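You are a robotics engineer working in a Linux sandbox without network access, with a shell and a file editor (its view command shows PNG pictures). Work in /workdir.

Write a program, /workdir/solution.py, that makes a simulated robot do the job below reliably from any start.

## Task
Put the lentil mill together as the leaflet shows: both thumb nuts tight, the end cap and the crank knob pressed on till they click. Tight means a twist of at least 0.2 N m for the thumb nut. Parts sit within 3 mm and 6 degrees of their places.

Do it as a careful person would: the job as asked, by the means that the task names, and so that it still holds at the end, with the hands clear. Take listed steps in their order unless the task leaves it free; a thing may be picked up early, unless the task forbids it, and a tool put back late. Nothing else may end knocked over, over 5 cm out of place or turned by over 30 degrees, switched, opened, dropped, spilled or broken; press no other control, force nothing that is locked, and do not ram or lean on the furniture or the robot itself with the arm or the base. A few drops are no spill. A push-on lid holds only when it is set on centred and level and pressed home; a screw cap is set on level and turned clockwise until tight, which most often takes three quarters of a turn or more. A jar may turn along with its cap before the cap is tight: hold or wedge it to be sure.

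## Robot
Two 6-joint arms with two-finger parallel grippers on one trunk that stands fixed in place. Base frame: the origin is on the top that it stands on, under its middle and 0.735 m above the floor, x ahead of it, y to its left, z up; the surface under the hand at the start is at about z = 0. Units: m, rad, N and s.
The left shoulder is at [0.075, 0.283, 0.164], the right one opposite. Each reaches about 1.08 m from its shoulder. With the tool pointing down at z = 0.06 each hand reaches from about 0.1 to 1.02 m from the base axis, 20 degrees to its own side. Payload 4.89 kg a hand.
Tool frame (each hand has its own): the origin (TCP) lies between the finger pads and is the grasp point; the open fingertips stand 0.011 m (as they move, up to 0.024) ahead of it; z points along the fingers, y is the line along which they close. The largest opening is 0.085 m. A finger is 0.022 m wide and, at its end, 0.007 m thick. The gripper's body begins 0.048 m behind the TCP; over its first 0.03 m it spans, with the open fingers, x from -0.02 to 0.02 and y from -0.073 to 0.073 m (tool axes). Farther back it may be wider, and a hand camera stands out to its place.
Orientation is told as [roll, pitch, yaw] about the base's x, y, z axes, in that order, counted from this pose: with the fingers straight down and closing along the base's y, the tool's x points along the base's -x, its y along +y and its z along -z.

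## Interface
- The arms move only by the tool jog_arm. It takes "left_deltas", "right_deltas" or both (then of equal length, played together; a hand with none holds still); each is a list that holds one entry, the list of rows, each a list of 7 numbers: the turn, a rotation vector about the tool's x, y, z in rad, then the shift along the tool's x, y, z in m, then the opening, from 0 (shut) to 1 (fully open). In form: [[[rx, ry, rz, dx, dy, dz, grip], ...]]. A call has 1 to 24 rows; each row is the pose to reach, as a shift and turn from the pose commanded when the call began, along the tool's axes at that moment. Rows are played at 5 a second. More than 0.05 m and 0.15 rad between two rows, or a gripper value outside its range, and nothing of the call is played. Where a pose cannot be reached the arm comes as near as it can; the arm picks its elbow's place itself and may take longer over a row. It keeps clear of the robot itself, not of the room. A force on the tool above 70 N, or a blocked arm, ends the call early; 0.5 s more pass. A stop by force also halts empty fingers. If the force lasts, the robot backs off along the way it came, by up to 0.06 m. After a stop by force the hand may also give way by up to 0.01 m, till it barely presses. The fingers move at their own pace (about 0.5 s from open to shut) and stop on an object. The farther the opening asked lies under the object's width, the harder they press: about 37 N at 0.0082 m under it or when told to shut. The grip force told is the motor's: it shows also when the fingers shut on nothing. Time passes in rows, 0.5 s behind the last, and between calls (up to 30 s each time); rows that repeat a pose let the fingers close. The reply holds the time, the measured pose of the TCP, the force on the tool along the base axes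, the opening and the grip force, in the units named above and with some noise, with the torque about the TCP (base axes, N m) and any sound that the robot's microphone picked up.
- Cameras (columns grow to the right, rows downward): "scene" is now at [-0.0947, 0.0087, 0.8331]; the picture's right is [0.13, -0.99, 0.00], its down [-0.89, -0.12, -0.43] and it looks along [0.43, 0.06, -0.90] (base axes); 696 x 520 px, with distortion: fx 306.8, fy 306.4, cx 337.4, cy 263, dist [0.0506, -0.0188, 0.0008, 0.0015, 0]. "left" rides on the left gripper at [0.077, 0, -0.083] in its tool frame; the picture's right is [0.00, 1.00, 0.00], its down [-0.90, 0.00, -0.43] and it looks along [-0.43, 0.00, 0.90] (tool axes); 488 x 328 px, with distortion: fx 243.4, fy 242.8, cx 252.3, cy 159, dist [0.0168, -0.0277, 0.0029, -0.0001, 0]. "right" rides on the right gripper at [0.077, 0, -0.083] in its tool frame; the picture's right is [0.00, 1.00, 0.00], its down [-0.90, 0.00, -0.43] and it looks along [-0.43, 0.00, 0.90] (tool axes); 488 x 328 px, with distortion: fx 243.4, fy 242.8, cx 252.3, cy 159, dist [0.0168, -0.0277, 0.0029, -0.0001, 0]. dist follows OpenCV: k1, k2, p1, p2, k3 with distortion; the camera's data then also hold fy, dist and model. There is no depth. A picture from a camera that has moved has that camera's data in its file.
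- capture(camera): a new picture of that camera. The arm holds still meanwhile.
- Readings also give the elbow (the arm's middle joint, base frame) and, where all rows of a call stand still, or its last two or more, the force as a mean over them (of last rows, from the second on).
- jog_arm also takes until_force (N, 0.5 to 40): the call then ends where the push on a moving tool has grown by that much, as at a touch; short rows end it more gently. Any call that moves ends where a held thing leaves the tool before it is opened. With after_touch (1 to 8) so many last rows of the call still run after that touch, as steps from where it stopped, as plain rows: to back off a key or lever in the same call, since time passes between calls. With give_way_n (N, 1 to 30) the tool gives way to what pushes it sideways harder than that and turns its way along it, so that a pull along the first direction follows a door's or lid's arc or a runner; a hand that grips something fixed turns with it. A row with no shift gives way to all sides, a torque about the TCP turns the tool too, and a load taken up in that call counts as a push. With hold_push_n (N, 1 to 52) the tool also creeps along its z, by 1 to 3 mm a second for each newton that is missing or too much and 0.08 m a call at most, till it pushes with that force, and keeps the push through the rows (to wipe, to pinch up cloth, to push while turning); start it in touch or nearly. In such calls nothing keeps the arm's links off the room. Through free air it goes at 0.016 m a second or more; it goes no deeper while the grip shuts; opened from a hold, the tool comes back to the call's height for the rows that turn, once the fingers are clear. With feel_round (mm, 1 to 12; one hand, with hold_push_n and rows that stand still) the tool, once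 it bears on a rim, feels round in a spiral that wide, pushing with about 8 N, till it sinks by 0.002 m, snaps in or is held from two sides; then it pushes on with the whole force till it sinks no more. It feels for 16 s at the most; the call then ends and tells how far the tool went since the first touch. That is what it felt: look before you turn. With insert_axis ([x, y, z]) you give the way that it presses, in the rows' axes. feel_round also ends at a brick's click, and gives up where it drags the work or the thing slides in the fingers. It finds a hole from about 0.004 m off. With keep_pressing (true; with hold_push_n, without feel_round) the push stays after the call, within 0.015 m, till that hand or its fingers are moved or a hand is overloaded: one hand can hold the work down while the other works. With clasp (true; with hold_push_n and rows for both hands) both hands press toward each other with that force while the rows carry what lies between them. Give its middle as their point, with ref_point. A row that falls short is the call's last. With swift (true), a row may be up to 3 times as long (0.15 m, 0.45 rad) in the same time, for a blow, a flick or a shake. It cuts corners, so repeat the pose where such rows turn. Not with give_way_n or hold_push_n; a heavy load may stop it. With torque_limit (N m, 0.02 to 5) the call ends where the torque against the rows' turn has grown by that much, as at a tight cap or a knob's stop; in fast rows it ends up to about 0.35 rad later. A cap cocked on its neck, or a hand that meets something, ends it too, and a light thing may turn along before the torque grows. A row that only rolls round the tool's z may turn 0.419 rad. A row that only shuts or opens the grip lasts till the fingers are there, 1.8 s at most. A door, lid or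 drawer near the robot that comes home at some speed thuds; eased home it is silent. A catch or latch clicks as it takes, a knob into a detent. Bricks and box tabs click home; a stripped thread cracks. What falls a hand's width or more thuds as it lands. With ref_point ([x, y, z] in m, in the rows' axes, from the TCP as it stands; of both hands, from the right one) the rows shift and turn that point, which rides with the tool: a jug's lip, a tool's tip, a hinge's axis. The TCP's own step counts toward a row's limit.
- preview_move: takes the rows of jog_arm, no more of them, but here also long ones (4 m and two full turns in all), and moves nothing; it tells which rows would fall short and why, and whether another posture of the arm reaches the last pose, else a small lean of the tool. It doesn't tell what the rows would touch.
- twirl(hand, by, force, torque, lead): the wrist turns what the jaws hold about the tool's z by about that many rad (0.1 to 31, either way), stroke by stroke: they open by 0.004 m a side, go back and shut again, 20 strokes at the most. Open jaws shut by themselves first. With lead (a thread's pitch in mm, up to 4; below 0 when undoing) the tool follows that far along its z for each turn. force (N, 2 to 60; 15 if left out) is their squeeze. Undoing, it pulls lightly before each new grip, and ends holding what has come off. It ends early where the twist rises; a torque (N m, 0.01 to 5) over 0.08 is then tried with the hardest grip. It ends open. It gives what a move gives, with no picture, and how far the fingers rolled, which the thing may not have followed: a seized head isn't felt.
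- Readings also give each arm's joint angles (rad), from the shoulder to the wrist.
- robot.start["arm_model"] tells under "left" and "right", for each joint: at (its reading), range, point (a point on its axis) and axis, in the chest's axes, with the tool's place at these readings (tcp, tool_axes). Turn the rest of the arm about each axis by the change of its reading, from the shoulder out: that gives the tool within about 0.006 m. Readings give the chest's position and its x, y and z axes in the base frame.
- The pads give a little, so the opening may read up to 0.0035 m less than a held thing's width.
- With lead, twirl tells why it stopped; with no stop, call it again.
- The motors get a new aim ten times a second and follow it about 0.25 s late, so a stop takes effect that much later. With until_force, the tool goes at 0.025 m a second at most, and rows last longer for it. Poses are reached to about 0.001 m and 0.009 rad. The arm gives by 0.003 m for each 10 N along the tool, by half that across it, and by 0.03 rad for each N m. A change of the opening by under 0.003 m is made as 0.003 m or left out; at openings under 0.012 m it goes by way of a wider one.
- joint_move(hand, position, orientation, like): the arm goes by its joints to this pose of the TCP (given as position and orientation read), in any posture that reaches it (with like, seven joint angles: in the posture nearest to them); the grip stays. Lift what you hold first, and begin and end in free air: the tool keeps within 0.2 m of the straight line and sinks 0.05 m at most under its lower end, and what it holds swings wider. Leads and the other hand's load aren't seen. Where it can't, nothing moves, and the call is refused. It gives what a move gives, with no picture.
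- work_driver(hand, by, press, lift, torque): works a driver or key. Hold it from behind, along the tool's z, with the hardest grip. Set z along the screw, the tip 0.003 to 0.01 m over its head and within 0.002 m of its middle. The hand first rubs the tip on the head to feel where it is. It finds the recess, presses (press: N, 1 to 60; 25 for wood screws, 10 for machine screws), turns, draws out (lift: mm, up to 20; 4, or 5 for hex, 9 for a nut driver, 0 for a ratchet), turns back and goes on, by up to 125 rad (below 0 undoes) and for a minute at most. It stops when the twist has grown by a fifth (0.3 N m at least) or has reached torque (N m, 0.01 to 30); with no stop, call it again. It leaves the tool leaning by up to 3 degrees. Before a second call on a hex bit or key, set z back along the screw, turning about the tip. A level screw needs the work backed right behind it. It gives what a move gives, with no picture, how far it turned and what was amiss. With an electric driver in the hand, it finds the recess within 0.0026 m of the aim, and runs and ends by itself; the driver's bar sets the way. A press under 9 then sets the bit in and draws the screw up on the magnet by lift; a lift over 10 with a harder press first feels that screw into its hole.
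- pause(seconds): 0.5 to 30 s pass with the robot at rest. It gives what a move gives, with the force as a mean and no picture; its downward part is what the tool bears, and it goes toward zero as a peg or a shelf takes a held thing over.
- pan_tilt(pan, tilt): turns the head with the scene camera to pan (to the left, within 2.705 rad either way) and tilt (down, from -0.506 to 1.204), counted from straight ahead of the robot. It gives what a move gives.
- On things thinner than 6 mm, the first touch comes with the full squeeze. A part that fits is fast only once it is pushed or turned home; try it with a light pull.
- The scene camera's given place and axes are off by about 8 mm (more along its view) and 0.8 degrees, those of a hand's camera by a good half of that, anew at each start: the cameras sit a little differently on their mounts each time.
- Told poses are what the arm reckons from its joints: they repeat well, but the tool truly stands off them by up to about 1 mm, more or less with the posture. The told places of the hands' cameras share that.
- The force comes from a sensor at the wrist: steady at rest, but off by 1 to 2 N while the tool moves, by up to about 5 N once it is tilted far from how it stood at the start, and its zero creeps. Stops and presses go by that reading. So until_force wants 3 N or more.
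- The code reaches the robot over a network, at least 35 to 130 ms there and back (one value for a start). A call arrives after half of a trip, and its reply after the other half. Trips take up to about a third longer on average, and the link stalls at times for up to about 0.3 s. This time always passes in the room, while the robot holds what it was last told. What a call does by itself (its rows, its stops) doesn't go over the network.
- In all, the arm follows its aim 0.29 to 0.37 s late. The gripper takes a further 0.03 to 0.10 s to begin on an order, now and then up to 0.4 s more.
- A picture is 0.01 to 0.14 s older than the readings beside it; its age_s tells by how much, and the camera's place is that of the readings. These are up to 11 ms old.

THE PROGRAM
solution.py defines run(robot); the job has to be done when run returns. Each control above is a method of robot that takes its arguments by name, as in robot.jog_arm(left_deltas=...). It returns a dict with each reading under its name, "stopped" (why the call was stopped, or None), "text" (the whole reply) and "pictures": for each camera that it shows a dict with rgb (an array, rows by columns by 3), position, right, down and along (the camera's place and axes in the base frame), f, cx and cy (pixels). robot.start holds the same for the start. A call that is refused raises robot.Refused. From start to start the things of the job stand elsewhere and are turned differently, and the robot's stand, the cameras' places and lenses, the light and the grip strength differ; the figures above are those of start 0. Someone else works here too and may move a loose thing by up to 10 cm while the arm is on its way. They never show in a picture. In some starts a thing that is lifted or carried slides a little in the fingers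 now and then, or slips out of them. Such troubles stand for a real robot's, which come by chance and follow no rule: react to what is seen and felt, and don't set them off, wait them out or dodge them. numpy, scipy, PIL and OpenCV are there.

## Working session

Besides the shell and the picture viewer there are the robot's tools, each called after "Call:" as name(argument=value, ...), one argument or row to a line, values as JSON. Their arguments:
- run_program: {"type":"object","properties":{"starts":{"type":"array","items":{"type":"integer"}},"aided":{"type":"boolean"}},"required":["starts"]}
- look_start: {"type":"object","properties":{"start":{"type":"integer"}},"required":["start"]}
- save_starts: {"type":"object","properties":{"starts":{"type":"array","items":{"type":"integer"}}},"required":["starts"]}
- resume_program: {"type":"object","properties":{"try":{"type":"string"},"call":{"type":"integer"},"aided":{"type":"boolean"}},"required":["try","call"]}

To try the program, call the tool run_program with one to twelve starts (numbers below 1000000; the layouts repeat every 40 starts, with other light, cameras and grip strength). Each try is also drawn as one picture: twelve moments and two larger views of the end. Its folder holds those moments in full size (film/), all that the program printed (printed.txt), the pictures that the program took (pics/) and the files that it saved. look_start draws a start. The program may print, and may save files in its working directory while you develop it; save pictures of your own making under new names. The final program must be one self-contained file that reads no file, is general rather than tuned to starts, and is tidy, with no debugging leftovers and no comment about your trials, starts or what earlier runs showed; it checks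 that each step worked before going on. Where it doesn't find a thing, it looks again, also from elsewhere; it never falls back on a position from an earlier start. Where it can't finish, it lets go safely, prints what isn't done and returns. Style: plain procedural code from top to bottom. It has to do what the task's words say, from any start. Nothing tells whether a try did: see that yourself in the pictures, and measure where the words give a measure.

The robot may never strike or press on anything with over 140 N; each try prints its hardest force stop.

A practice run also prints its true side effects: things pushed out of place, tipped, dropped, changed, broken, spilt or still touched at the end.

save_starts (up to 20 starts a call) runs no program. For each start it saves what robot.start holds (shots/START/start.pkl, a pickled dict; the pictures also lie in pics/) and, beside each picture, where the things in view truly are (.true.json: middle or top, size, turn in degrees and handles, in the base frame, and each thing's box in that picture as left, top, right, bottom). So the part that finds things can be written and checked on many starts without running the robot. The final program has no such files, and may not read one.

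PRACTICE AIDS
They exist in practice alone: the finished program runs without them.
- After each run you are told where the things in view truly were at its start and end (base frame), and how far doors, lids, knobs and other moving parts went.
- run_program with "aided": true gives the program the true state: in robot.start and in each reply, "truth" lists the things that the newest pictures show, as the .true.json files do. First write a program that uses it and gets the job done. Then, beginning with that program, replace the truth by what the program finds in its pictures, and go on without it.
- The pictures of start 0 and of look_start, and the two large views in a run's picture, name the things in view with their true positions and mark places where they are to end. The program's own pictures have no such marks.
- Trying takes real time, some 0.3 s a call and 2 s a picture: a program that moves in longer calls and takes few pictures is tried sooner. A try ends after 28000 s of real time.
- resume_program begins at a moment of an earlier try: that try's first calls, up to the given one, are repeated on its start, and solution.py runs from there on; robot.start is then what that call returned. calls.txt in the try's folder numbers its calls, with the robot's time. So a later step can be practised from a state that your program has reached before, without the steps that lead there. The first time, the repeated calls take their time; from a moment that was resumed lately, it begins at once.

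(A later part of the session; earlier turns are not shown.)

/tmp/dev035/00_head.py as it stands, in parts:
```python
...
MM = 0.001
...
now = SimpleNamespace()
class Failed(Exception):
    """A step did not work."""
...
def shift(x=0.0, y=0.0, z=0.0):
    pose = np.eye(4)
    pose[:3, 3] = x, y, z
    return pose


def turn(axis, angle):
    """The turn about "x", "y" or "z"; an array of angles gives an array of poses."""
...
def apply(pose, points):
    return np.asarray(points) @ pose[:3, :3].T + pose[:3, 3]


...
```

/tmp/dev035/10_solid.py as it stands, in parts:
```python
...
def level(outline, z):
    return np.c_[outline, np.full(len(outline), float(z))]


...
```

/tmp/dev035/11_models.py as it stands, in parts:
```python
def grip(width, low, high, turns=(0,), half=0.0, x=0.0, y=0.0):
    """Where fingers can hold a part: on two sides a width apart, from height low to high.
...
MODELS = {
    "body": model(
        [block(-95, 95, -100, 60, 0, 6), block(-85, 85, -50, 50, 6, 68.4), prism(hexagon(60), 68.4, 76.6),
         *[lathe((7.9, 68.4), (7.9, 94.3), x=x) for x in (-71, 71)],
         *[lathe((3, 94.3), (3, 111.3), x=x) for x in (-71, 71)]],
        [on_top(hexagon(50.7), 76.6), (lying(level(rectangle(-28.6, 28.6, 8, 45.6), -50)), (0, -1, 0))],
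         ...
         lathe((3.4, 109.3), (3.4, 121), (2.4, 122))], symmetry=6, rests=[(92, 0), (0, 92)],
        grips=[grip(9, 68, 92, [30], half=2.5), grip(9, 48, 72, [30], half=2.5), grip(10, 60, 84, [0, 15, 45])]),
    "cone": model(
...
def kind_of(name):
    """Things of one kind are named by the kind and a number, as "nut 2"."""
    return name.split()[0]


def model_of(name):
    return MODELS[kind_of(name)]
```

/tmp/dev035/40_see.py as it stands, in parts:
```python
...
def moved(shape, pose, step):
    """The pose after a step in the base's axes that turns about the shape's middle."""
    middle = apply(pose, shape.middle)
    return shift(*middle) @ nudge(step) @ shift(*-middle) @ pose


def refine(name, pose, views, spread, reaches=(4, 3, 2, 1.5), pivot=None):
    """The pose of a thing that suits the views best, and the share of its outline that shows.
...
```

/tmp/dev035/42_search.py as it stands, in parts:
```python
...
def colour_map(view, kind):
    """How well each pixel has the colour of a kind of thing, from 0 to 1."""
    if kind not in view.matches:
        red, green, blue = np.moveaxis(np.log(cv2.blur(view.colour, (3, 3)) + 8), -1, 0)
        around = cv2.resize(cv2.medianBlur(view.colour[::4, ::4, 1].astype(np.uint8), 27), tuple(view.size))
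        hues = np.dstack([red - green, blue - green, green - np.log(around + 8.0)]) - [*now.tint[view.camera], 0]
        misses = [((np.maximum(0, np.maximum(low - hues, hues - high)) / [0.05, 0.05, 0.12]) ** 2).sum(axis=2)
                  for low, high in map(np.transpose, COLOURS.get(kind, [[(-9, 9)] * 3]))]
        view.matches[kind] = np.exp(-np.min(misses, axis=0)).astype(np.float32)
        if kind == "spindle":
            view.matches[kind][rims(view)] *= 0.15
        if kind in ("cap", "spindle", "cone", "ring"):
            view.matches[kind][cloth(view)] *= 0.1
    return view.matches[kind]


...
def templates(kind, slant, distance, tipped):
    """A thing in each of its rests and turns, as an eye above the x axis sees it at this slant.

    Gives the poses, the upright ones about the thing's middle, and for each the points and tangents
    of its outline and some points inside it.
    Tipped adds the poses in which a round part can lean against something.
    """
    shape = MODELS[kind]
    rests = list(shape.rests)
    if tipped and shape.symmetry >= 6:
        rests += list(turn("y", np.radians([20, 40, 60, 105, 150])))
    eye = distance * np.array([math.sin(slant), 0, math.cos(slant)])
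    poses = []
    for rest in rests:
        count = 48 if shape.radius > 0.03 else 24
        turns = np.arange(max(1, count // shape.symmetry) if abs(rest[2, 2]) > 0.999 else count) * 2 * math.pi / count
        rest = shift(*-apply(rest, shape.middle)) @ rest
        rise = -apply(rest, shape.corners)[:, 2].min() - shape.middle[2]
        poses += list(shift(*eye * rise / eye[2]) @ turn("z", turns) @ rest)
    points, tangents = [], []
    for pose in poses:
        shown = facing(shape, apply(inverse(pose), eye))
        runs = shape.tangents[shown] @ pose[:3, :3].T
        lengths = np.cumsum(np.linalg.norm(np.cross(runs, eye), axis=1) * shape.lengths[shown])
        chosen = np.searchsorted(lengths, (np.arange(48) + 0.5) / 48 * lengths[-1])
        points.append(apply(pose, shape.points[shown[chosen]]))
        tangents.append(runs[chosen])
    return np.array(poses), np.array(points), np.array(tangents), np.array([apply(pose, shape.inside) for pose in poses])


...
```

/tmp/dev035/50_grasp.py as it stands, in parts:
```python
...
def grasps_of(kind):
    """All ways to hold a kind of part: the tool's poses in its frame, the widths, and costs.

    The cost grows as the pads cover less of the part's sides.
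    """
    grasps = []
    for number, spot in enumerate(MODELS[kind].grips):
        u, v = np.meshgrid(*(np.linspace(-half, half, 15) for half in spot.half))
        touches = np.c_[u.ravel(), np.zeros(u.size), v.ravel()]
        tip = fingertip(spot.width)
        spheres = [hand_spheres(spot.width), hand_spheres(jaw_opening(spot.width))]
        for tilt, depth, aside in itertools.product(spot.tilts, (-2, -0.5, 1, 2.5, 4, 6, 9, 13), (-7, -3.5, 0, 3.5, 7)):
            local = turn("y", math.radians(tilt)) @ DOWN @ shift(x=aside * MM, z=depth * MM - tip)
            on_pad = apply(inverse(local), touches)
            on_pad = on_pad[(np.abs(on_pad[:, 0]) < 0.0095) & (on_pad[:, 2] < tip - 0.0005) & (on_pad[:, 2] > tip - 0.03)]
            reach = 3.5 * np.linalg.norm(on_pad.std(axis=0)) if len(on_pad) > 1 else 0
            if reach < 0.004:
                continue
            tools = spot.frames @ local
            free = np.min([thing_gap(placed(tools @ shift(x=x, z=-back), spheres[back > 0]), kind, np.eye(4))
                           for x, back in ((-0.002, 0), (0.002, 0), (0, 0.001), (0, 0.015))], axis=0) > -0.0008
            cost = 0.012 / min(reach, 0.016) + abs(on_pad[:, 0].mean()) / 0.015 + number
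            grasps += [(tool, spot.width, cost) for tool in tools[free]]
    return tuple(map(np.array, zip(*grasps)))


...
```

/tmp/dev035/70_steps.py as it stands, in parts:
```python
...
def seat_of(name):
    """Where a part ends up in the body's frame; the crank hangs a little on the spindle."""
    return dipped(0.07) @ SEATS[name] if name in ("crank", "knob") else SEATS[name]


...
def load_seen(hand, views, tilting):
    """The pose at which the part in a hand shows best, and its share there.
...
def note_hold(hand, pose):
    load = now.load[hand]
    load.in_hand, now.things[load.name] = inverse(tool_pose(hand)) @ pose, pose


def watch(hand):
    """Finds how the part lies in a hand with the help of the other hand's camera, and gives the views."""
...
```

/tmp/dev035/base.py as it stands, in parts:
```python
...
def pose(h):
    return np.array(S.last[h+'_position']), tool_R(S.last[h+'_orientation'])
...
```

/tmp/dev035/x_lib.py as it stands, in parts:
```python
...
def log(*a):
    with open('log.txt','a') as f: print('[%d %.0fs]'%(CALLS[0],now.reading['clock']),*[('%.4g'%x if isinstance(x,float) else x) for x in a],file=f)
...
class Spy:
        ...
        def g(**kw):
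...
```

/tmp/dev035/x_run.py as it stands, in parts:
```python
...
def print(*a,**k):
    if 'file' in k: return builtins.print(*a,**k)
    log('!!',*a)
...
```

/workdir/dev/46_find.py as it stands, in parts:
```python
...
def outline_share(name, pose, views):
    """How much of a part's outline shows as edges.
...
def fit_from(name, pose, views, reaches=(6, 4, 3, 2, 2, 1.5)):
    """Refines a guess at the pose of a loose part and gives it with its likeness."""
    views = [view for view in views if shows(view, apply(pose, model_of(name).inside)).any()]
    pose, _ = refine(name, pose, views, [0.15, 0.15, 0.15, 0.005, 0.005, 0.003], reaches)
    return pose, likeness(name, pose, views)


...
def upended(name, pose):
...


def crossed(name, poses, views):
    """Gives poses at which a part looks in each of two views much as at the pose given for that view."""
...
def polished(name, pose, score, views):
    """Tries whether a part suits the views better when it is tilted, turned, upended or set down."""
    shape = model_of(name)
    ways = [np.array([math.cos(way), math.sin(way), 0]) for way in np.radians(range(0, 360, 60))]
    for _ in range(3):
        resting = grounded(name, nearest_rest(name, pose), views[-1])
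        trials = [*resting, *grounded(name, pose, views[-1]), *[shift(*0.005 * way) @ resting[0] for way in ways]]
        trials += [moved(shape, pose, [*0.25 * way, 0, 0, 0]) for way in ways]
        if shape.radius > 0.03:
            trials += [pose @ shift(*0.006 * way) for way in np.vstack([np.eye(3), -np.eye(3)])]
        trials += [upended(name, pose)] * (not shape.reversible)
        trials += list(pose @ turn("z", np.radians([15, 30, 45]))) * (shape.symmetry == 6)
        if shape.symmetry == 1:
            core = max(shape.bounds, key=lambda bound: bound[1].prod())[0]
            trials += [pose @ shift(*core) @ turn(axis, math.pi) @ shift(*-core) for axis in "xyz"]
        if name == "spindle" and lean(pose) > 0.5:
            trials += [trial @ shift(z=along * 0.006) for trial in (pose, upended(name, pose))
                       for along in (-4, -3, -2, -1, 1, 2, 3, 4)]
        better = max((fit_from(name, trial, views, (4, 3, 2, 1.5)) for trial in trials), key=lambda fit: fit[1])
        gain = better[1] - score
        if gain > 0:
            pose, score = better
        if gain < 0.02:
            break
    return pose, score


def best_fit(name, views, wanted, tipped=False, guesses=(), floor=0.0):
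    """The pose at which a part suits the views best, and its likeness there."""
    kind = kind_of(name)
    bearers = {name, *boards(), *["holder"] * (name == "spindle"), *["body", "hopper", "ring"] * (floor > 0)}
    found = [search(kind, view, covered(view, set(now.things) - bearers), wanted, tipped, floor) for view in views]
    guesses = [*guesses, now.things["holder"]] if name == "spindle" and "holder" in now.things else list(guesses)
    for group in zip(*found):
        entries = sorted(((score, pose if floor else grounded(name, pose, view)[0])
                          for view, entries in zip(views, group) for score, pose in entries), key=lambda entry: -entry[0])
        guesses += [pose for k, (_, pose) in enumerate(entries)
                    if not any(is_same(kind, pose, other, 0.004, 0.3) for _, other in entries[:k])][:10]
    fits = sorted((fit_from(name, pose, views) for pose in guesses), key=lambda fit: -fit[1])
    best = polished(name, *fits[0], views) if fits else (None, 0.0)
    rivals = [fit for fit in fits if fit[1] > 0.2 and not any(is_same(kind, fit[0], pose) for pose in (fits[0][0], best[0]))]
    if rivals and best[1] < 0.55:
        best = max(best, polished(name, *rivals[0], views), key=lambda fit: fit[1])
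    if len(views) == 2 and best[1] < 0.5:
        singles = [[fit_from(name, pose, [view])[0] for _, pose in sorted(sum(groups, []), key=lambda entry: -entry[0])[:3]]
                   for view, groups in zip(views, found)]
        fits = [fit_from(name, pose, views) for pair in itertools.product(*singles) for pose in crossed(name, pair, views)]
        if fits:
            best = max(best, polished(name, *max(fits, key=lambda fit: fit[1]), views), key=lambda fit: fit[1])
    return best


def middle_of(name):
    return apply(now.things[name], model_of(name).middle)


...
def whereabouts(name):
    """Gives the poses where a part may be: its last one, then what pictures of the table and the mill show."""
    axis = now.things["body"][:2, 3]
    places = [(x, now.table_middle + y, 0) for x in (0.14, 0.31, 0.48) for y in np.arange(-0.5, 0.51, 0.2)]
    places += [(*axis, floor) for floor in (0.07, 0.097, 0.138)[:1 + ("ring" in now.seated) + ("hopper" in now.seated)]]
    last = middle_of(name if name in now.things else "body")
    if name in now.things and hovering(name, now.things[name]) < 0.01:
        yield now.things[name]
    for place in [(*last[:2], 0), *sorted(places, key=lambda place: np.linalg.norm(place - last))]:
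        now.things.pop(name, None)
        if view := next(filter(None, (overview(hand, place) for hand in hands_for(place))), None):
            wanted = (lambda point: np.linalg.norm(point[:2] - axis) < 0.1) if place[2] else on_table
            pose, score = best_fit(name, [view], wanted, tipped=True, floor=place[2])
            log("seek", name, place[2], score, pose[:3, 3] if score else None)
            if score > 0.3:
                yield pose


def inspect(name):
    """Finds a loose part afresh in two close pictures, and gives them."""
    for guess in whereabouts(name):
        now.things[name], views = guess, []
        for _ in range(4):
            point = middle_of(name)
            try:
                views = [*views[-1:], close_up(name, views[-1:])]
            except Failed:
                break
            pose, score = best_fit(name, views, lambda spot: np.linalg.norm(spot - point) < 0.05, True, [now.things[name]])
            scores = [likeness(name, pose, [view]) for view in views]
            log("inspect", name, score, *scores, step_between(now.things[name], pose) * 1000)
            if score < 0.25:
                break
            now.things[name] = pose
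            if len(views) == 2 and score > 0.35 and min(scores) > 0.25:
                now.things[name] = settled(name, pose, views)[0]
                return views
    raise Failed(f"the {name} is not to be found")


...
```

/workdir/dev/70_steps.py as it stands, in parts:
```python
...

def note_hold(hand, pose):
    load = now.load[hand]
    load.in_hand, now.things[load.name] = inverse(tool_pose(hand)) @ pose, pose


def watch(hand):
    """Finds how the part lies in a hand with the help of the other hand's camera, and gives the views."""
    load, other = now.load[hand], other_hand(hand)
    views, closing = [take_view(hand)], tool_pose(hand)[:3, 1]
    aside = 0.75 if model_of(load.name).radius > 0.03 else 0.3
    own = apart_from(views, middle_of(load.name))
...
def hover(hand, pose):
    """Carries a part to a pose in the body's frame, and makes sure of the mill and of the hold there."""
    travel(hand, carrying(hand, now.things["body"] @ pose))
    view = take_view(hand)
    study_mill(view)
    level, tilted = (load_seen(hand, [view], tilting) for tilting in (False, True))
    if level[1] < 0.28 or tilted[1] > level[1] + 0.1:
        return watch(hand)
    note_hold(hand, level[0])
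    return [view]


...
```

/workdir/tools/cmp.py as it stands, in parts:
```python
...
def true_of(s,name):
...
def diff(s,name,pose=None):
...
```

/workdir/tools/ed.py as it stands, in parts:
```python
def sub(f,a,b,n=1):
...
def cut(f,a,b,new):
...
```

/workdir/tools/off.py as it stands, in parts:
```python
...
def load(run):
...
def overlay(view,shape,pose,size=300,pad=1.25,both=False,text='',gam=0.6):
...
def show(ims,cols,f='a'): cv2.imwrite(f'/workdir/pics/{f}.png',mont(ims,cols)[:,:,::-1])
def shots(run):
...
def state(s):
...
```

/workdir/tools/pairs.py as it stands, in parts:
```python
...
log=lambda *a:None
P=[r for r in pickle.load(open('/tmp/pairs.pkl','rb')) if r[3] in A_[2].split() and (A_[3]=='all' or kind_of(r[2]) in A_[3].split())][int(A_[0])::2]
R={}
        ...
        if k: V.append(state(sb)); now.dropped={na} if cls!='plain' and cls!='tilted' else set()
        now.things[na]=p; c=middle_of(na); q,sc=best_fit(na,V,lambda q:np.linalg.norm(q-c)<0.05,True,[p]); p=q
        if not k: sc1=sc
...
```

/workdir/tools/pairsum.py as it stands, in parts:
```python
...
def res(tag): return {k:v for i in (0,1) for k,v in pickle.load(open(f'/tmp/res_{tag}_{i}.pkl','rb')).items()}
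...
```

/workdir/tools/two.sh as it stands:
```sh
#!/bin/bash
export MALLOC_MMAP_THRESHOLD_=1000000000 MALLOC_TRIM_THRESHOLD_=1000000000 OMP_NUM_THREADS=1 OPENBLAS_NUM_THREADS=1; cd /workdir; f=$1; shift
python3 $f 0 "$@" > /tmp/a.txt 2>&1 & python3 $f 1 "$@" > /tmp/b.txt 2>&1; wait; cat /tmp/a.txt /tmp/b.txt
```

View /workdir/pics/a.png

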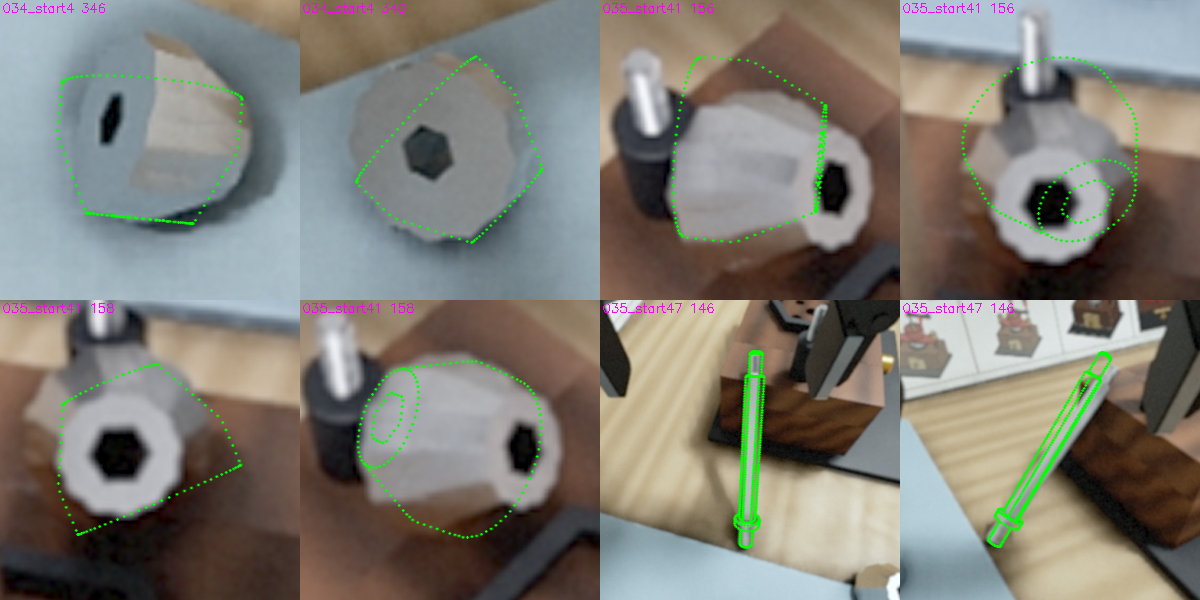

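```bash
cd /workdir; cat > /tmp/e.py <<'E'
exec(open('/workdir/tools/ed.py').read())
sub('46_find.py','''                       for along in (-4, -3, -2, -1, 1, 2, 3, 4)]''','''                       for along in (-4, -3, -2, -1, 1, 2, 3, 4)]
            trials += [moved(shape, pose, [*angle * way, *np.cross(angle * way, end * pose[:3, 2])])
                       for way in ways for angle in (0.06, 0.12) for end in (-0.06, 0.06)]''')
cut('46_find.py','''    if len(views) == 2 and best[1] < 0.5:''','''def middle_of(''','''    if len(views) == 2 and 0 < best[1] < 0.5:
        singles = [[fit_from(name, pose, [view])[0] for _, pose in sorted(sum(groups, []), key=lambda entry: -entry[0])[:3]]
                   for view, groups in zip(views, found)]
        trials = [pose for pair in itertools.product(*singles) for pose in crossed(name, pair, views)]
        best = improved(name, best, trials, views)
    if len(views) == 2 and 0.15 < best[1] < 0.45 and model_of(name).radius < 0.04:
        about = shift(*apply(best[0], model_of(name).middle))
        trials = [about @ turn("z", 2.4 * k) @ turn("y", math.acos(1 - k / 50)) @ shift(*-model_of(name).middle) for k in range(101)]
        best = improved(name, best, trials, views)
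    return best


''')
sub('46_find.py','''def best_fit(''','''def improved(name, best, trials, views):
    """The best fit so far, or a better one that comes of the trials."""
    fits = sorted((fit_from(name, pose, views) for pose in trials), key=lambda fit: -fit[1])
    return max([best, *(polished(name, *fit, views) for fit in fits[:1])], key=lambda fit: fit[1])


def best_fit(''')
sub('46_find.py','''            pose, score = best_fit(name, views, lambda spot: np.linalg.norm(spot - point) < 0.05, True, [now.things[name]])
''','''            pose, score = fit_near(name, views)
''')
sub('46_find.py','''            point = middle_of(name)
            try:''','''            try:''')
sub('46_find.py','''def inspect(name):''','''def fit_near(name, views):
    """The best fit of a part near where it is thought to be, on the table or on the mill."""
    point, low = middle_of(name), apply(now.things[name], model_of(name).corners)[:, 2].min()
    return best_fit(name, views, lambda spot: np.linalg.norm(spot - point) < 0.05, True, [now.things[name]],
                    low if low > 0.05 else 0.0)


def inspect(name):''')
E
python3 /tmp/e.py; sed -i 's/c=middle_of(na); q,sc=best_fit(na,V,lambda q:np.linalg.norm(q-c)<0.05,True,\[p\]); p=q/c=middle_of(na); q,sc=fit_near(na,V) if "fit_near" in globals() else best_fit(na,V,lambda q:np.linalg.norm(q-c)<0.05,True,[p]); p=q/; s/if r\[3\] in A_\[2\].split() and/if (r[3] in A_[2].split() or f"{r[0]}:{r[1]}" in A_[2].split()) and/' tools/pairs.py
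cat > tools/pairdiff.py <<'E'
import sys; sys.path.insert(0,'/workdir/tools')
from pairsum import res
O,N=res(sys.argv[1]),res(sys.argv[2])
for k in N:
    o,n=O.get(k,N[k]),N[k]
    ok=n['e']<3.5 and n['t']<12; acc=n['score']>.35 and n['each']>.25
    if len(sys.argv)>3 or ok!=acc or (k[3]!='absent' and not ok): print(*k,'old %.2f %.2f e%.0f t%d'%(o['score'],o['each'],o['e'],o['t']),'new %.2f %.2f e%.0f t%d'%(n['score'],n['each'],n['e'],n['t']),'tilt',n['tilt'],'%.0fs'%n['time'])
E
time tools/two.sh tools/pairs.py new2 "034_start4:346 035_start41:158 035_start47:146 035_start41:156 035_start47:132 035_start47:322" all; python3 tools/pairdiff.py new new2 all
```

```text
Traceback (most recent call last):
  File "/workdir/tools/pairs.py", line 13, in <module>
    now.things[na]=p; c=middle_of(na); q,sc=fit_near(na,V) if "fit_near" in globals() else best_fit(na,V,lambda q:np.linalg.norm(q-c)<0.05,True,[p]); p=q
                                            ~~~~~~~~^^^^^^
  File "/workdir/dev/46_find.py", line 199, in fit_near
    return best_fit(name, views, lambda spot: np.linalg.norm(spot - point) < 0.05, True, [now.things[name]],
  File "/workdir/dev/46_find.py", line 137, in best_fit
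    bearers = {name, *boards(), *["holder"] * (name == "spindle"), *["body", "hopper", "ring"] * (floor > 0)}
                                                                    ~~~~~~~~~~~~~~~~~~~~~~~~~~~^~~~~~~~~~~~~
TypeError: can't multiply sequence by non-int of type 'numpy.bool'
Traceback (most recent call last):
  File "/workdir/tools/pairs.py", line 13, in <module>
    now.things[na]=p; c=middle_of(na); q,sc=fit_near(na,V) if "fit_near" in globals() else best_fit(na,V,lambda q:np.linalg.norm(q-c)<0.05,True,[p]); p=q
                                            ~~~~~~~~^^^^^^
  File "/workdir/dev/46_find.py", line 199, in fit_near
    return best_fit(name, views, lambda spot: np.linalg.norm(spot - point) < 0.05, True, [now.things[name]],
  File "/workdir/dev/46_find.py", line 137, in best_fit
    bearers = {name, *boards(), *["holder"] * (name == "spindle"), *["body", "hopper", "ring"] * (floor > 0)}
                                                                    ~~~~~~~~~~~~~~~~~~~~~~~~~~~^~~~~~~~~~~~~
TypeError: can't multiply sequence by non-int of type 'numpy.bool'
real	0m12.995s
user	0m12.421s
sys	0m2.180s
Traceback (most recent call last):
  File "/workdir/tools/pairdiff.py", line 3, in <module>
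    O,N=res(sys.argv[1]),res(sys.argv[2])
                         ~~~^^^^^^^^^^^^^
  File "/workdir/tools/pairsum.py", line 2, in res
    def res(tag): return {k:v for i in (0,1) for k,v in pickle.load(open(f'/tmp/res_{tag}_{i}.pkl','rb')).items()}
                                                                    ~~~~^^^^^^^^^^^^^^^^^^^^^^^^^^^^^^^^
FileNotFoundError: [Errno 2] No such file or directory: '/tmp/res_new2_0.pkl'
```

```bash
cd /workdir; python3 - <<'E'
exec(open('/workdir/tools/ed.py').read())
sub('46_find.py','*["body", "hopper", "ring"] * (floor > 0)}','*["body", "hopper", "ring"] * bool(floor)}')
E
time tools/two.sh tools/pairs.py new2 "034_start4:346 035_start41:158 035_start47:146 035_start41:156 035_start47:132 035_start47:322" all; python3 tools/pairdiff.py new new2 all; grep -v '<short> preview' runs/035_start41/log.txt | awk -F'[][ ]' '$2>=826' | grep -vE '\] (mill|load|off)' | cut -c1-110 | head -70
```

```text
034_start4 346 cone dropped old 0.30 0.21 e5 t1 new 0.30 0.21 e5 t1 tilt 117 12s
035_start41 158 cone dropped old 0.25 0.23 e13 t1 new 0.62 0.60 e1 t0 tilt 53 9s
035_start47 146 spindle dropped old 0.39 0.18 e6 t7 new 0.51 0.36 e2 t0 tilt 50 32s
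035_start41 156 cone dropped old 0.22 0.13 e8 t35 new 0.40 0.31 e9 t7 tilt 53 16s
035_start47 132 spindle dropped old 0.57 0.49 e1 t0 new 0.57 0.49 e1 t0 tilt 50 35s
035_start47 322 spindle dropped old 0.60 0.53 e1 t0 new 0.60 0.53 e1 t0 tilt 50 19s
[828 2088s] grip 0.0201 33.6
[832 2093s] INJECT crank [ 0.33 -0.01  0.22]
[833 2096s] !! put_on crank: the right arm stopped: a held thing left the tool (injected)
[839 2103s] crank 0.2103 [  1.89   1.2  -38.39  -0.01   0.31   0.15]
[839 2103s] at crank 0.2314 [ -0.81   3.71 -13.1    0.12   0.96   0.98]
[841 2108s] crank 0.1579 [-6.82  4.46 92.97  0.5  -0.19 -0.03]
[841 2108s] at crank 0.2326 [-2.59  2.06 48.36  1.47 -2.94  0.69]
[843 2111s] crank 0.162 [ 0.32 -2.97 -7.75  0.09  0.19 -0.11]
[843 2111s] at crank 0.1768 [-0.24 -4.27 -4.72  0.47  0.25 -0.4 ]
[847 2121s] seek crank 0 0.4985 [ 0.35 -0.2   0.01]
[850 2129s] inspect crank 0.113 0.113 [838.6  116.29 197.42   6.14   9.79   2.46]
[853 2135s] seek crank 0.138 0.1481 [0.3  0.   0.14]
[855 2140s] seek crank 0.097 0.2246 [ 0.28 -0.    0.12]
[857 2145s] seek crank 0.07 0.3884 [ 0.28 -0.    0.09]
[860 2151s] inspect crank 0.04787 0.04787 [  -37.86 -3099.79    68.44    75.48    -0.14     6.43]
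[863 2156s] seek crank 0 0.3145 [0.21 0.16 0.02]
[867 2170s] inspect crank 0.1246 0.1246 [-237.03   -7.27  -45.35    5.42   -2.72   -1.18]
[870 2178s] seek crank 0 0.1832 [ 0.32 -0.19  0.01]
[873 2188s] seek crank 0 0 None
[875 2191s] seek crank 0 0 None
[878 2200s] seek crank 0 0.1502 [ 0.35 -0.19  0.01]
[880 2205s] seek crank 0 0 None
[883 2213s] seek crank 0 0.1366 [ 0.27 -0.62  0.01]
[885 2216s] seek crank 0 0.1282 [ 0.26 -0.63  0.01]
[888 2221s] seek crank 0 0.08041 [ 0.38 -0.59  0.  ]
[892 2230s] seek crank 0 0.05855 [0.32 0.24 0.02]
[894 2233s] seek crank 0 0.07044 [0.33 0.24 0.01]
[897 2238s] seek crank 0 0 None
[901 2246s] seek crank 0 0 None
[903 2248s] seek crank 0 0 None
[906 2252s] seek crank 0 0.1166 [ 0.29 -0.57  0.01]
[911 2262s] seek crank 0 0.08702 [0.33 0.25 0.02]
[914 2266s] seek crank 0 0.1198 [0.32 0.25 0.02]
[917 2271s] seek crank 0 0 None
[917 2271s] !! put_on crank: the crank is not to be found
[922 2279s] crank 0.1634 [  3.86   2.85 -59.92  -0.02   0.8    0.31]
[922 2279s] at crank 0.1762 [  0.35   0.67 -18.05   0.     0.81   0.52]
[924 2284s] crank 0.259 [-1.68 -4.4  26.06  0.66 -0.76  0.43]
[924 2284s] at crank 0.2687 [-3.67  1.08  6.38  0.32 -0.86  1.29]
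[926 2288s] crank 0.1903 [-0.72 -0.07  4.93  0.02 -0.59  0.27]
[926 2288s] at crank 0.2024 [-2.06 -1.65 10.25  0.53 -0.97  0.57]
[930 2298s] seek crank 0 0.4055 [ 0.21 -0.2   0.02]
[933 2305s] inspect crank 0.1439 0.1439 [ 260.48    5.6  -115.12    3.69    6.99   -0.59]
[936 2311s] seek crank 0.07 0.2658 [ 0.23 -0.   -0.  ]
[938 2317s] seek crank 0.097 0.1956 [0.33 0.06 0.09]
[940 2322s] seek crank 0.138 0.1288 [0.26 0.07 0.01]
[942 2327s] seek crank 0 0 None
[945 2337s] seek crank 0 0.1932 [ 0.37 -0.2   0.01]
[948 2348s] seek crank 0 0 None
[951 2359s] seek crank 0 0.01477 [ 0.35 -0.2   0.01]
[954 2369s] seek crank 0 0 None
[957 2379s] seek crank 0 0 None
[961 2391s] seek crank 0 0.1419 [ 0.28 -0.62  0.01]
[966 2407s] seek crank 0 0 None
[972 2421s] seek crank 0 0 None
[979 2436s] seek crank 0 0 None
[985 2450s] seek crank 0 0 None
real	1m10.817s
user	2m1.803s
sys	0m1.499s
```

```bash
cd /workdir; cat > /tmp/a.py <<'E'
exec(open('/workdir/tools/cmp.py').read().split("if __name__")[0])
np.set_printoptions(precision=3)
S=shots('035_start41'); ims=[]
for i,s in enumerate(S):
    if s['call'] in (839,841,843,853,922,924):
        v=state(s); print(s['call'],[(t['centre'],t['yaw'],t['tilt']) for t in s['truth'] if t['name'] in('mill crank','mill body')],apply(now.things['body'],MODELS['body'].middle))
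        ims.append(overlay(v,MODELS['crank'],now.things['body']@seat_of('crank'),size=400,pad=1.5,text=str(s['call'])))
show(ims,3)
E
python3 /tmp/a.py
```

```text
839 [([0.305, -0.01, 0.056], -88.0, 0), ([0.326, -0.045, 0.158], -88.0, 29)] [ 0.305 -0.01   0.056]
841 [([0.305, -0.01, 0.056], -88.0, 0), ([0.326, -0.045, 0.158], -88.0, 29)] [ 0.305 -0.01   0.056]
843 [([0.305, -0.01, 0.056], -88.0, 0), ([0.326, -0.045, 0.158], -88.0, 29)] [ 0.304 -0.01   0.057]
853 [([0.305, -0.01, 0.056], -88.0, 0), ([0.326, -0.045, 0.158], -88.0, 29)] [ 0.304 -0.011  0.056]
922 [([0.305, -0.01, 0.056], -88.0, 0), ([0.326, -0.045, 0.158], -88.0, 29)] [ 0.304 -0.011  0.056]
924 [([0.305, -0.01, 0.056], -88.0, 0), ([0.326, -0.045, 0.158], -88.0, 29)] [ 0.305 -0.011  0.056]
```

View /workdir/pics/a.png

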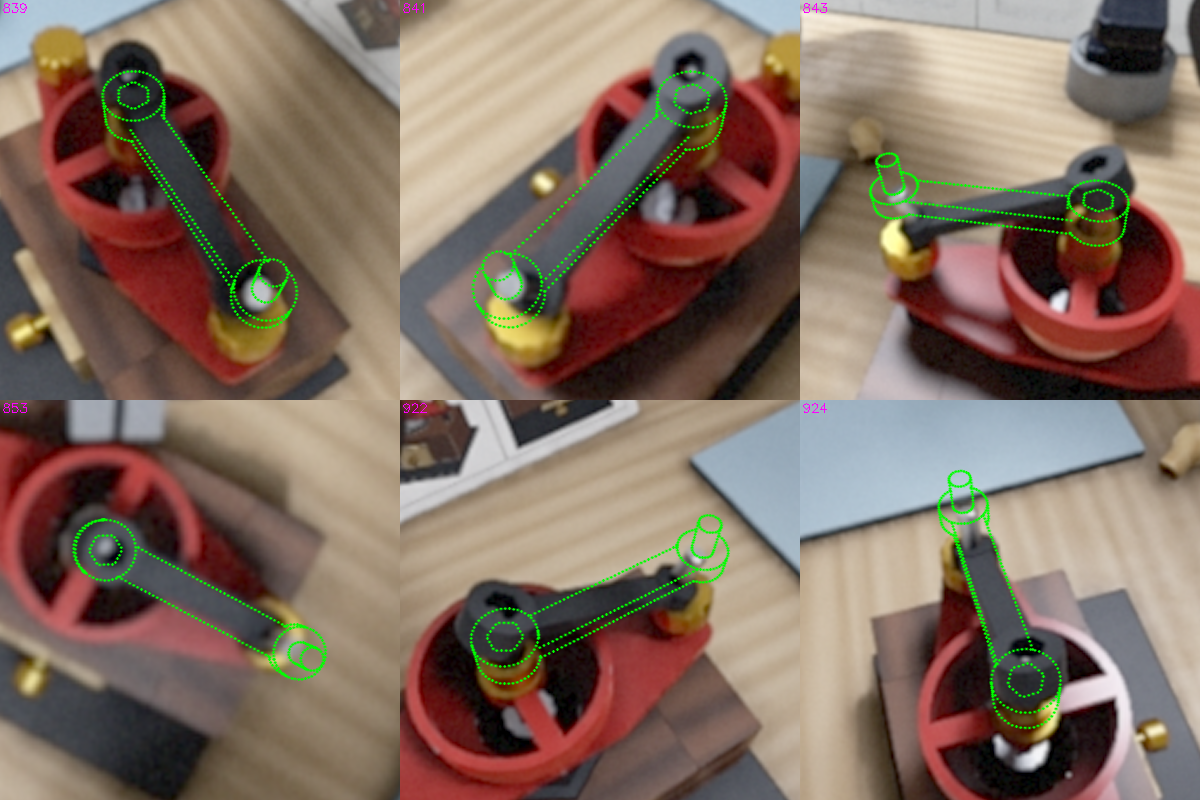

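```bash
cd /workdir; python3 - <<'E'
import glob,re
for f in sorted(glob.glob('runs/03[1-5]*/log.txt')):
    L=open(f).read().split('\n'); g=None
    for i,l in enumerate(L):
        m=re.match(r'\[(\d+) (\d+)s\] (.*)',l)
        if not m: continue
        if m[3].startswith('pregrasp'): name=m[3].split()[1]
        if m[3].startswith('grip'): g=(int(m[1]),int(m[2])); hov=False
        if m[3].startswith('load'): hov=True
        if '<jog_arm>' in l and 'left the tool' in l: print(f[5:16],name,'calls',int(m[1])-g[0],'dt',int(m[2])-g[1],'AFTER HOVER' if hov else '',end=' | ')
E
cat dev/30_move.py
```

```text
031_start1/ cap calls 1 dt 0  | 031_start14 spindle calls 3 dt 2  | 031_start19 ring calls 3 dt 2  | 031_start6/ nut calls 2 dt 2  | 031_start6/ crank calls 13 dt 30 AFTER HOVER | 032_start28 hopper calls 1 dt 0  | 032_start34 drawer calls 2 dt 2  | 032_start34 ring calls 2 dt 2  | 032_start8/ knob calls 2 dt 2  | 032_start8/ cap calls 21 dt 38 AFTER HOVER | 033_start17 drawer calls 4 dt 7  | 033_start17 hopper calls 2 dt 2  | 033_start22 drawer calls 2 dt 2  | 033_start22 spindle calls 2 dt 1  | 033_start22 nut calls 2 dt 2  | 033_start22 crank calls 2 dt 2  | 033_start35 drawer calls 2 dt 1  | 033_start35 drawer calls 2 dt 2  | 033_start35 cone calls 1 dt 0  | 033_start35 hopper calls 2 dt 2  | 034_start10 drawer calls 2 dt 2  | 034_start10 knob calls 2 dt 2  | 034_start15 nut calls 1 dt 0  | 034_start15 crank calls 3 dt 6  | 034_start15 crank calls 1 dt 0  | 034_start36 drawer calls 2 dt 2  | 034_start38 ring calls 2 dt 2  | 034_start38 nut calls 1 dt 0  | 034_start4/ drawer calls 3 dt 6  | 034_start9/ nut calls 1 dt 0  | 035_start42 drawer calls 2 dt 2  | 035_start42 cone calls 2 dt 2  | 035_start45 drawer calls 5 dt 11  | 035_start45 nut calls 2 dt 2  | 035_start51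 cone calls 3 dt 6  | 035_start51 cone calls 1 dt 0  | 035_start54 drawer calls 2 dt 2  | 035_start54 ring calls 2 dt 2  | 035_start59 crank calls 2 dt 2  | # ---------------------------------------------------------------------------------------------
# Moving
# ---------------------------------------------------------------------------------------------

def other_hand(hand):
    return "left" if hand == "right" else "right"


def tool_pose(hand):
    pose = shift(*now.reading[hand + "_position"])
    pose[:3, :3] = Rotation.from_euler("xyz", now.reading[hand + "_orientation"]).as_matrix()
    return pose @ DOWN


def joint_angles(hand):
    return np.delete(now.reading[hand + "_joint angles"], 2)


def record(reply):
    now.reading.update(reply)
    now.heard += str(reply.get("heard") or "")
    for hand, load in now.load.items():
        if load:
            now.things[load.name] = tool_pose(hand) @ load.in_hand
    return reply


def force_on(hand):
    return np.array(now.reading[hand + "_force"])


def deltas(hand, steps):
    return {hand + "_deltas": [[[*map(float, step), now.opening[hand] / FULL_OPENING] for step in steps]]}


def play(hand, steps, **options):
    """Plays steps from the commanded pose, kept in now.aim; tells whether an asked limit ended them."""
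    way = [now.aim[hand] @ nudge(step) for step in [np.zeros(6), *steps]]
    stopped = record(now.robot.jog_arm(**deltas(hand, steps), **options))["stopped"]
    now.aim[hand] = tool_pose(hand) if stopped else way[-1]
    now.parked.discard(hand)
    if stopped and not (options and any(word in stopped for word in ("asked", "torque", "twist"))):
        if "blocked" in stopped:
            retreat(hand, way)
        raise Failed(f"the {hand} arm stopped: {stopped}")
    return bool(stopped)


def retreat(hand, way):
    """Takes a blocked arm a little back along the way that it came."""
    now.bumps += 1
    reached = np.argmin([np.linalg.norm(pose - now.aim[hand]) for pose in way])
    back = straight(now.aim[hand], way[max(0, reached - 2)], 0.015)[1:25]
    record(now.robot.jog_arm(**deltas(hand, [step_between(now.aim[hand], pose) for pose in back])))
    now.aim[hand] = tool_pose(hand)


def jog(hand, poses, **options):
    return play(hand, [step_between(now.aim[hand], pose) for pose in poses], **options)


def set_grip(hand, opening):
    now.opening[hand] = opening
    jog(hand, [now.aim[hand]])


def feel_to(hand, goal, force, pace=0.002):
    """Goes straight towards a pose, by pace a row, and tells whether a push stopped the hand."""
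    path = straight(now.aim[hand], goal, pace)[1:]
    return any(jog(hand, part, until_force=force) for part in np.array_split(path, math.ceil(len(path) / 24)))


def follow(hand, path, speed=1.0):
    """Moves along a finely spaced path, starting and stopping softly."""
    now.trail[hand] = path
    steps = np.array([step_between(a, b) for a, b in zip(path, path[1:])])
    joint_steps = np.abs(np.diff(joints_for(hand, path)[0], axis=0)).max(axis=1)
    cost = np.max([np.linalg.norm(steps[:, 3:], axis=1) / 0.04, np.linalg.norm(steps[:, :3], axis=1) / 0.12,
                   np.minimum(joint_steps, 0.3) / 0.2], axis=0) / speed
    clock = np.r_[0, np.cumsum(cost + 1e-9)]
    legs = math.ceil(clock[-1] / 19)
    for leg in range(legs):
        span = clock[-1] / legs
        count = math.ceil(span) + 2
        pace = np.minimum(1, np.minimum(np.arange(1, count + 1), np.arange(count, 0, -1)) / 2.0)
        moments = span * (leg + np.cumsum(pace) / pace.sum())
        where = np.interp(moments, clock, np.arange(len(clock)))
        whole = np.minimum(where.astype(int), len(steps) - 1)
        poses = [path[k] @ nudge(steps[k] * share) for k, share in zip(whole, where - whole)]
        jog(hand, poses + poses[-1:])
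    for _ in range(2):
        error = step_between(now.aim[hand], tool_pose(hand))
        if np.linalg.norm(error[3:]) < 0.008:
            now.aim[hand] = now.aim[hand] @ nudge(0.3 * error)
            return
        log("late", error * 1000, force_on(hand), joint_angles(hand))
        record(now.robot.pause(seconds=0.5))
    now.aim[hand] = tool_pose(hand)
    raise Failed(f"the {hand} arm fell short")


def go_straight(hand, goal, speed=1.0):
    follow(hand, straight(now.aim[hand], goal), speed)


def by_joints(hand, start, end):
    """The tool's poses while all joints run evenly from one pose to the other."""
    first, last = joints_for(hand, np.array([start, end]))[0]
    count = max(1, math.ceil(np.abs(last - first).max() / 0.035))
    return link_frames(hand, np.linspace(first, last, count + 1))[-1]


def raised(pose, height):
    return shift(z=max(0.0, height - pose[2, 3])) @ pose


def routes(hand, start, goal):
    """Ways from start to goal, the plain ones first."""
    yield straight(start, goal)
    yield by_joints(hand, start, goal)
    for back in (0.0, 0.04):
        leave, arrive = start @ shift(z=-back), goal @ shift(z=-back)
        for height in (0.08, 0.13, 0.18, 0.23, 0.28, 0.34):
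            up, over = raised(leave, height), raised(arrive, height)
            for middle in (by_joints(hand, up, over), straight(up, over)):
                yield np.concatenate([straight(start, leave), straight(leave, up), middle,
                                      straight(over, arrive), straight(arrive, goal)])
    if hand in now.trail:
        back = now.trail[hand][::-1]
        yield np.concatenate([straight(start, back[0]), back, by_joints(hand, back[-1], goal)])
    chance = np.random.default_rng(0)
    for _ in range(120):
        leave, arrive = [raised(pose @ shift(z=-chance.uniform(0, 0.08)), chance.uniform(0.03, 0.3))
                         for pose in (start, goal)]
        joints = joints_for(hand, np.array([leave, arrive]))[0]
        mix = chance.uniform(0, 1, 6)
        via = link_frames(hand, (mix * joints[0] + (1 - mix) * joints[1] + chance.normal(0, 0.3, 6))[None])[-1][0]
        via = raised(via, 0.15)
        yield np.concatenate([straight(start, leave), by_joints(hand, leave, via), by_joints(hand, via, arrive),
                              straight(arrive, goal)])


def is_clear(hand, path, ends, room):
    """Whether a path leaves the hand this much room; near its ends it need only be as clear as they are."""
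    joints, fits = joints_for(hand, path)
    steps = np.abs(np.diff(joints, axis=0)).max(axis=1)
    way = np.r_[0, np.cumsum(steps)][:, None]
    if not fits[way[:, 0] > 0.15].all() or steps.max() > 0.3:
        return False
    need = np.minimum(ends[0] + 0.08 * np.maximum(0, way - 0.1), ends[1] + 0.08 * np.maximum(0, way[-1] - way - 0.1))
    path, need = path[fits], np.minimum(need - 0.002, [room, room / 2 - 0.001])[fits]
    return all((gaps_at(hand, path[k::5]) >= need[k::5]).all() for k in (0, 2, 4, 1, 3) if k < len(path))


def robot_agrees(hand, path):
    """Whether the robot's own guard lets the arm follow a path."""
    steps = [np.zeros(6)]
    for pose in path[np.linspace(0, len(path) - 1, 25)[1:].round().astype(int)]:
        step = step_between(now.aim[hand], pose)
        if np.linalg.norm(step[:3] - steps[-1][:3]) > math.pi:
            step[:3] -= 2 * math.pi * unit(step[:3])
        steps.append(step)
    try:
        return "fall short" not in now.robot.preview_move(**deltas(hand, steps[1:]))["text"]
    except now.robot.Refused:
        return False


def way_to(hand, goal, rooms=(0.018, 0.007, 0.002)):
    """A path to the pose that touches nothing, with as much room as can be had, or None.

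    After each bump another one is taken.
    """
    start = tool_pose(hand)
    ends = gaps_at(hand, np.array([start, goal]))
    ends[0, 1] = max(ends[0, 1], -0.03)
    if ends[1].min() < 0:
        return None
    clear = (path for room in rooms for path in routes(hand, start, goal) if is_clear(hand, path, ends, room))
    doubtful = []
    for path in itertools.islice(clear, now.bumps % 4, 7):
        if arm_gap(hand, path).min() > 0.015 or robot_agrees(hand, path):
            return path
        doubtful.append(path)
    return max(doubtful, key=lambda path: arm_gap(hand, path).mean(), default=None)


def travel(hand, *goals):
    """Takes the hand to the first of the poses to which there is a clear way."""
    for goal in goals:
        if (path := way_to(hand, goal)) is not None:
            return follow(hand, path, 0.8 if now.load[hand] else 1.0)
    raise Failed(f"there is no clear way for the {hand} arm")


def park(hand):
    """Raises an arm high above its shoulder, where it hides nothing and is in nobody's way."""
    if hand not in now.parked:
        travel(hand, *link_frames(hand, PARKED)[-1])
        now.parked.add(hand)


def clear_hands():
    for hand in sorted(HANDS, key=lambda hand: -abs(tool_pose(hand)[1, 3])):
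        park(hand)


def hands_for(point):
    """Gives the hands in turn, each once the other is out of its way.

    One whose camera sees comes first, and else the nearer one; on every third try it is the other way round.
    """
    hands = sorted(HANDS if point[1] > now.table_middle / 2 else HANDS[::-1], key=lambda hand: hand in now.blind)
    for hand in hands[::-1] if now.attempt % 3 == 2 else hands:
        park(other_hand(hand))
        yield hand
```

```bash
cd /workdir; cat > /tmp/a.py <<'E'
import sys,re; k_=int(sys.argv[1]); sys.argv=sys.argv[:1]
exec(open('/workdir/tools/cmp.py').read())
log=lambda *a:None
out={}
for d in sorted(glob.glob('/workdir/runs/03[2-5]*'))[k_::2]:
    L=[(int(m[1]),m[2]) for l in open(d+'/log.txt') if (m:=re.match(r'\[(\d+) \d+s\] load (\w+(?: \d(?= \d))?) 1 False',l))]
    S={s['call']:s for s in shots(d[14:])}
    for c,na in L:
        if c not in S or kind_of(na) not in('spindle','cap','nut','knob','cone'): continue
        v=state(S[c]); h=v.camera
        if not now.load[h] or h in now.blind: continue
        p=load_seen(h,[v],False)[0]; a=outline_share(na,p,[v])
        note_hold(h,upended(na,p)); q=load_seen(h,[v],False)[0]; b=outline_share(na,q,[v])
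        t=true_of(S[c],na)
        out.setdefault(kind_of(na),[]).append((a,b))
        if b>a*0.9 or t['tilt']>20: print(d[14:],c,na,'%.2f %.2f'%(a,b),t['tilt'])
for k,v in out.items(): print(k,len(v),np.mean(v,0),np.min(v,0),np.max(v,0))
E
time tools/two.sh /tmp/a.py
```

```text
033_start17 512 cap 0.63 0.58 3
034_start36 265 cone 0.44 0.42 4
spindle 23 [0.59 0.4 ] [0.49 0.34] [0.67 0.5 ]
cone 22 [0.66 0.42] [0.44 0.24] [0.74 0.5 ]
nut 42 [0.59 0.18] [0.47 0.11] [0.73 0.28]
knob 20 [0.62 0.3 ] [0.47 0.19] [0.72 0.4 ]
cap 19 [0.6  0.46] [0.28 0.24] [0.71 0.58]
034_start10 241 spindle 0.46 0.43 0
035_start42 160 spindle 0.42 0.45 179
spindle 23 [0.58 0.38] [0.36 0.25] [0.74 0.47]
cone 29 [0.69 0.41] [0.55 0.15] [0.76 0.56]
nut 44 [0.6  0.17] [0.49 0.08] [0.83 0.28]
knob 22 [0.59 0.33] [0.42 0.24] [0.73 0.43]
cap 22 [0.61 0.46] [0.34 0.24] [0.8  0.63]
real	0m31.460s
user	0m47.085s
sys	0m11.340s
```

```bash
cd /workdir; cat > /tmp/e.py <<'E'
exec(open('/workdir/tools/ed.py').read())
sub('42_search.py','''    if tipped and shape.symmetry >= 6:
        rests += list(turn("y", np.radians([20, 40, 60, 105, 150])))
''','''    if tipped and shape.symmetry >= 6:
        rests += list(turn("y", np.radians([20, 40, 60, 105, 150])))
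    elif tipped:
        rests += [turn(axis, angle) for axis in "xy" for angle in (-0.45, 0.45)]
''')
sub('42_search.py','Tipped adds the poses in which a round part can lean against something.','Tipped adds poses in which it leans against something.')
sub('42_search.py','''        hues = np.dstack(''','''        if kind == "crank":
            around = np.maximum(around, 0.8 * np.percentile(around, 75))
        hues = np.dstack(''')
sub('46_find.py','''    places += [(*axis, floor) for floor in (0.07, 0.097, 0.138)[:1 + ("ring" in now.seated) + ("hopper" in now.seated)]]
''','''    floors = {"body": 0.07, "ring": 0.097, "hopper": 0.138, "spindle": 0.16}
    places += [(*axis, floor) for bearer, floor in floors.items() if bearer in ("body", *now.seated)]
''')
sub('46_find.py','''*["body", "hopper", "ring"] * bool(floor)}''','''*["body", *now.seated] * bool(floor)}''')
sub('11_models.py','grips=[grip(9, 68, 92, [30], half=2.5), grip(9, 48, 72, [30], half=2.5), grip(10, 60, 84, [0, 15, 45])]','grips=[grip(9, 68, 92, [30]), grip(9, 48, 72, [30]), grip(10, 54, 78, [0, 15, 45])]')
sub('50_grasp.py','''            cost = 0.012 / min(reach, 0.016) + abs(on_pad[:, 0].mean()) / 0.015 + number
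''','''            across, _, along = on_pad.mean(axis=0)
            cost = 0.012 / min(reach, 0.016) + abs(across) / 0.015 + max(0, along + 0.004 - tip) / MM + number
''')
sub('50_grasp.py',"The cost grows as the pads cover less of the part's sides.","The cost grows as the pads cover less of the part's sides, or only with their very tips.")
sub('70_steps.py','''    if level[1] < 0.28 or tilted[1] > level[1] + 0.1:
        return watch(hand)
''','''    if level[1] < 0.28 or tilted[1] > level[1] + 0.1 or now.load[hand].name in now.dropped & {"spindle"}:
        return watch(hand)
''')
sub('70_steps.py','''    note_hold(hand, pose)
    return views


def hover''','''    note_hold(hand, pose)
    if load.name == "spindle" and len(views) == 2:
        other_way = refine("spindle", upended("spindle", pose), views, [0.01, 0.01, 0.1, 0.001, 0.001, 0.003])[0]
        if outline_share("spindle", other_way, views) > outline_share("spindle", pose, views):
            note_hold(hand, other_way)
            raise Failed("the spindle is upside down")
    return views


def hover''')
E
python3 /tmp/e.py; time tools/two.sh tools/seeks.py sold "032 033 034 035" /tmp/dev035; time tools/two.sh tools/seeks.py snew "032 033 034 035"
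```

```text
real	4m6.929s
user	6m48.713s
sys	0m5.004s

real	4m18.838s
user	7m17.188s
sys	0m5.047s
```

```bash
cd /workdir; python3 - <<'E'
import sys; sys.path.insert(0,'/workdir/tools')
from pairsum import res
import numpy as np
O,N=res('sold'),res('snew')
for tag,R in (('old',O),('new',N)):
    for th in (0.2,0.25,0.3):
        T=[r for k,r in R.items() if k[3]]; F=[r for k,r in R.items() if not k[3]]
        print(tag,th,'there',len(T),'found',sum(r['e']<45 and r['score']>th for r in T),'misled',sum(r['e']>=45 and r['score']>th for r in T),'| absent',len(F),'false',sum(r['e']>=45 and r['score']>th for r in F),'time %.1f'%np.mean([r['time'] for r in R.values()]))
for k,n in N.items():
    o=O[k]
    if k[3] and not (n['e']<45 and n['score']>0.3): print(*k,'old %.2f e%.0f new %.2f e%.0f'%(o['score'],o['e'],n['score'],n['e']))
E
```

```text
old 0.2 there 88 found 75 misled 8 | absent 102 false 25 time 2.1
old 0.25 there 88 found 71 misled 5 | absent 102 false 22 time 2.1
old 0.3 there 88 found 69 misled 3 | absent 102 false 19 time 2.1
new 0.2 there 88 found 76 misled 4 | absent 102 false 18 time 2.3
new 0.25 there 88 found 76 misled 4 | absent 102 false 8 time 2.3
new 0.3 there 88 found 75 misled 2 | absent 102 false 5 time 2.3
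032_start0 94 spindle True old 0.12 e39 new 0.14 e36
032_start0 98 spindle True old 0.05 e40 new 0.06 e44
034_start10 91 drawer True old 0.31 e1 new 0.12 e339
034_start10 105 drawer True old 0.28 e175 new 0.16 e302
035_start41 857 crank True old 0.39 e94 new 0.28 e97
035_start42 71 drawer True old 0.22 e19 new 0.16 e46
035_start42 127 spindle True old 0.33 e48 new 0.49 e50
035_start45 148 drawer True old 0.23 e180 new 0.15 e226
032_start0 96 spindle True old 0.14 e49 new 0.18 e49
033_start22 143 spindle True old 0.20 e62 new 0.32 e61
033_start29 209 cone True old 0.65 e289 new 0.28 e289
034_start10 147 drawer True old 0.18 e220 new 0.19 e231
035_start54 293 nut 1 True old 0.25 e9 new 0.26 e9
```

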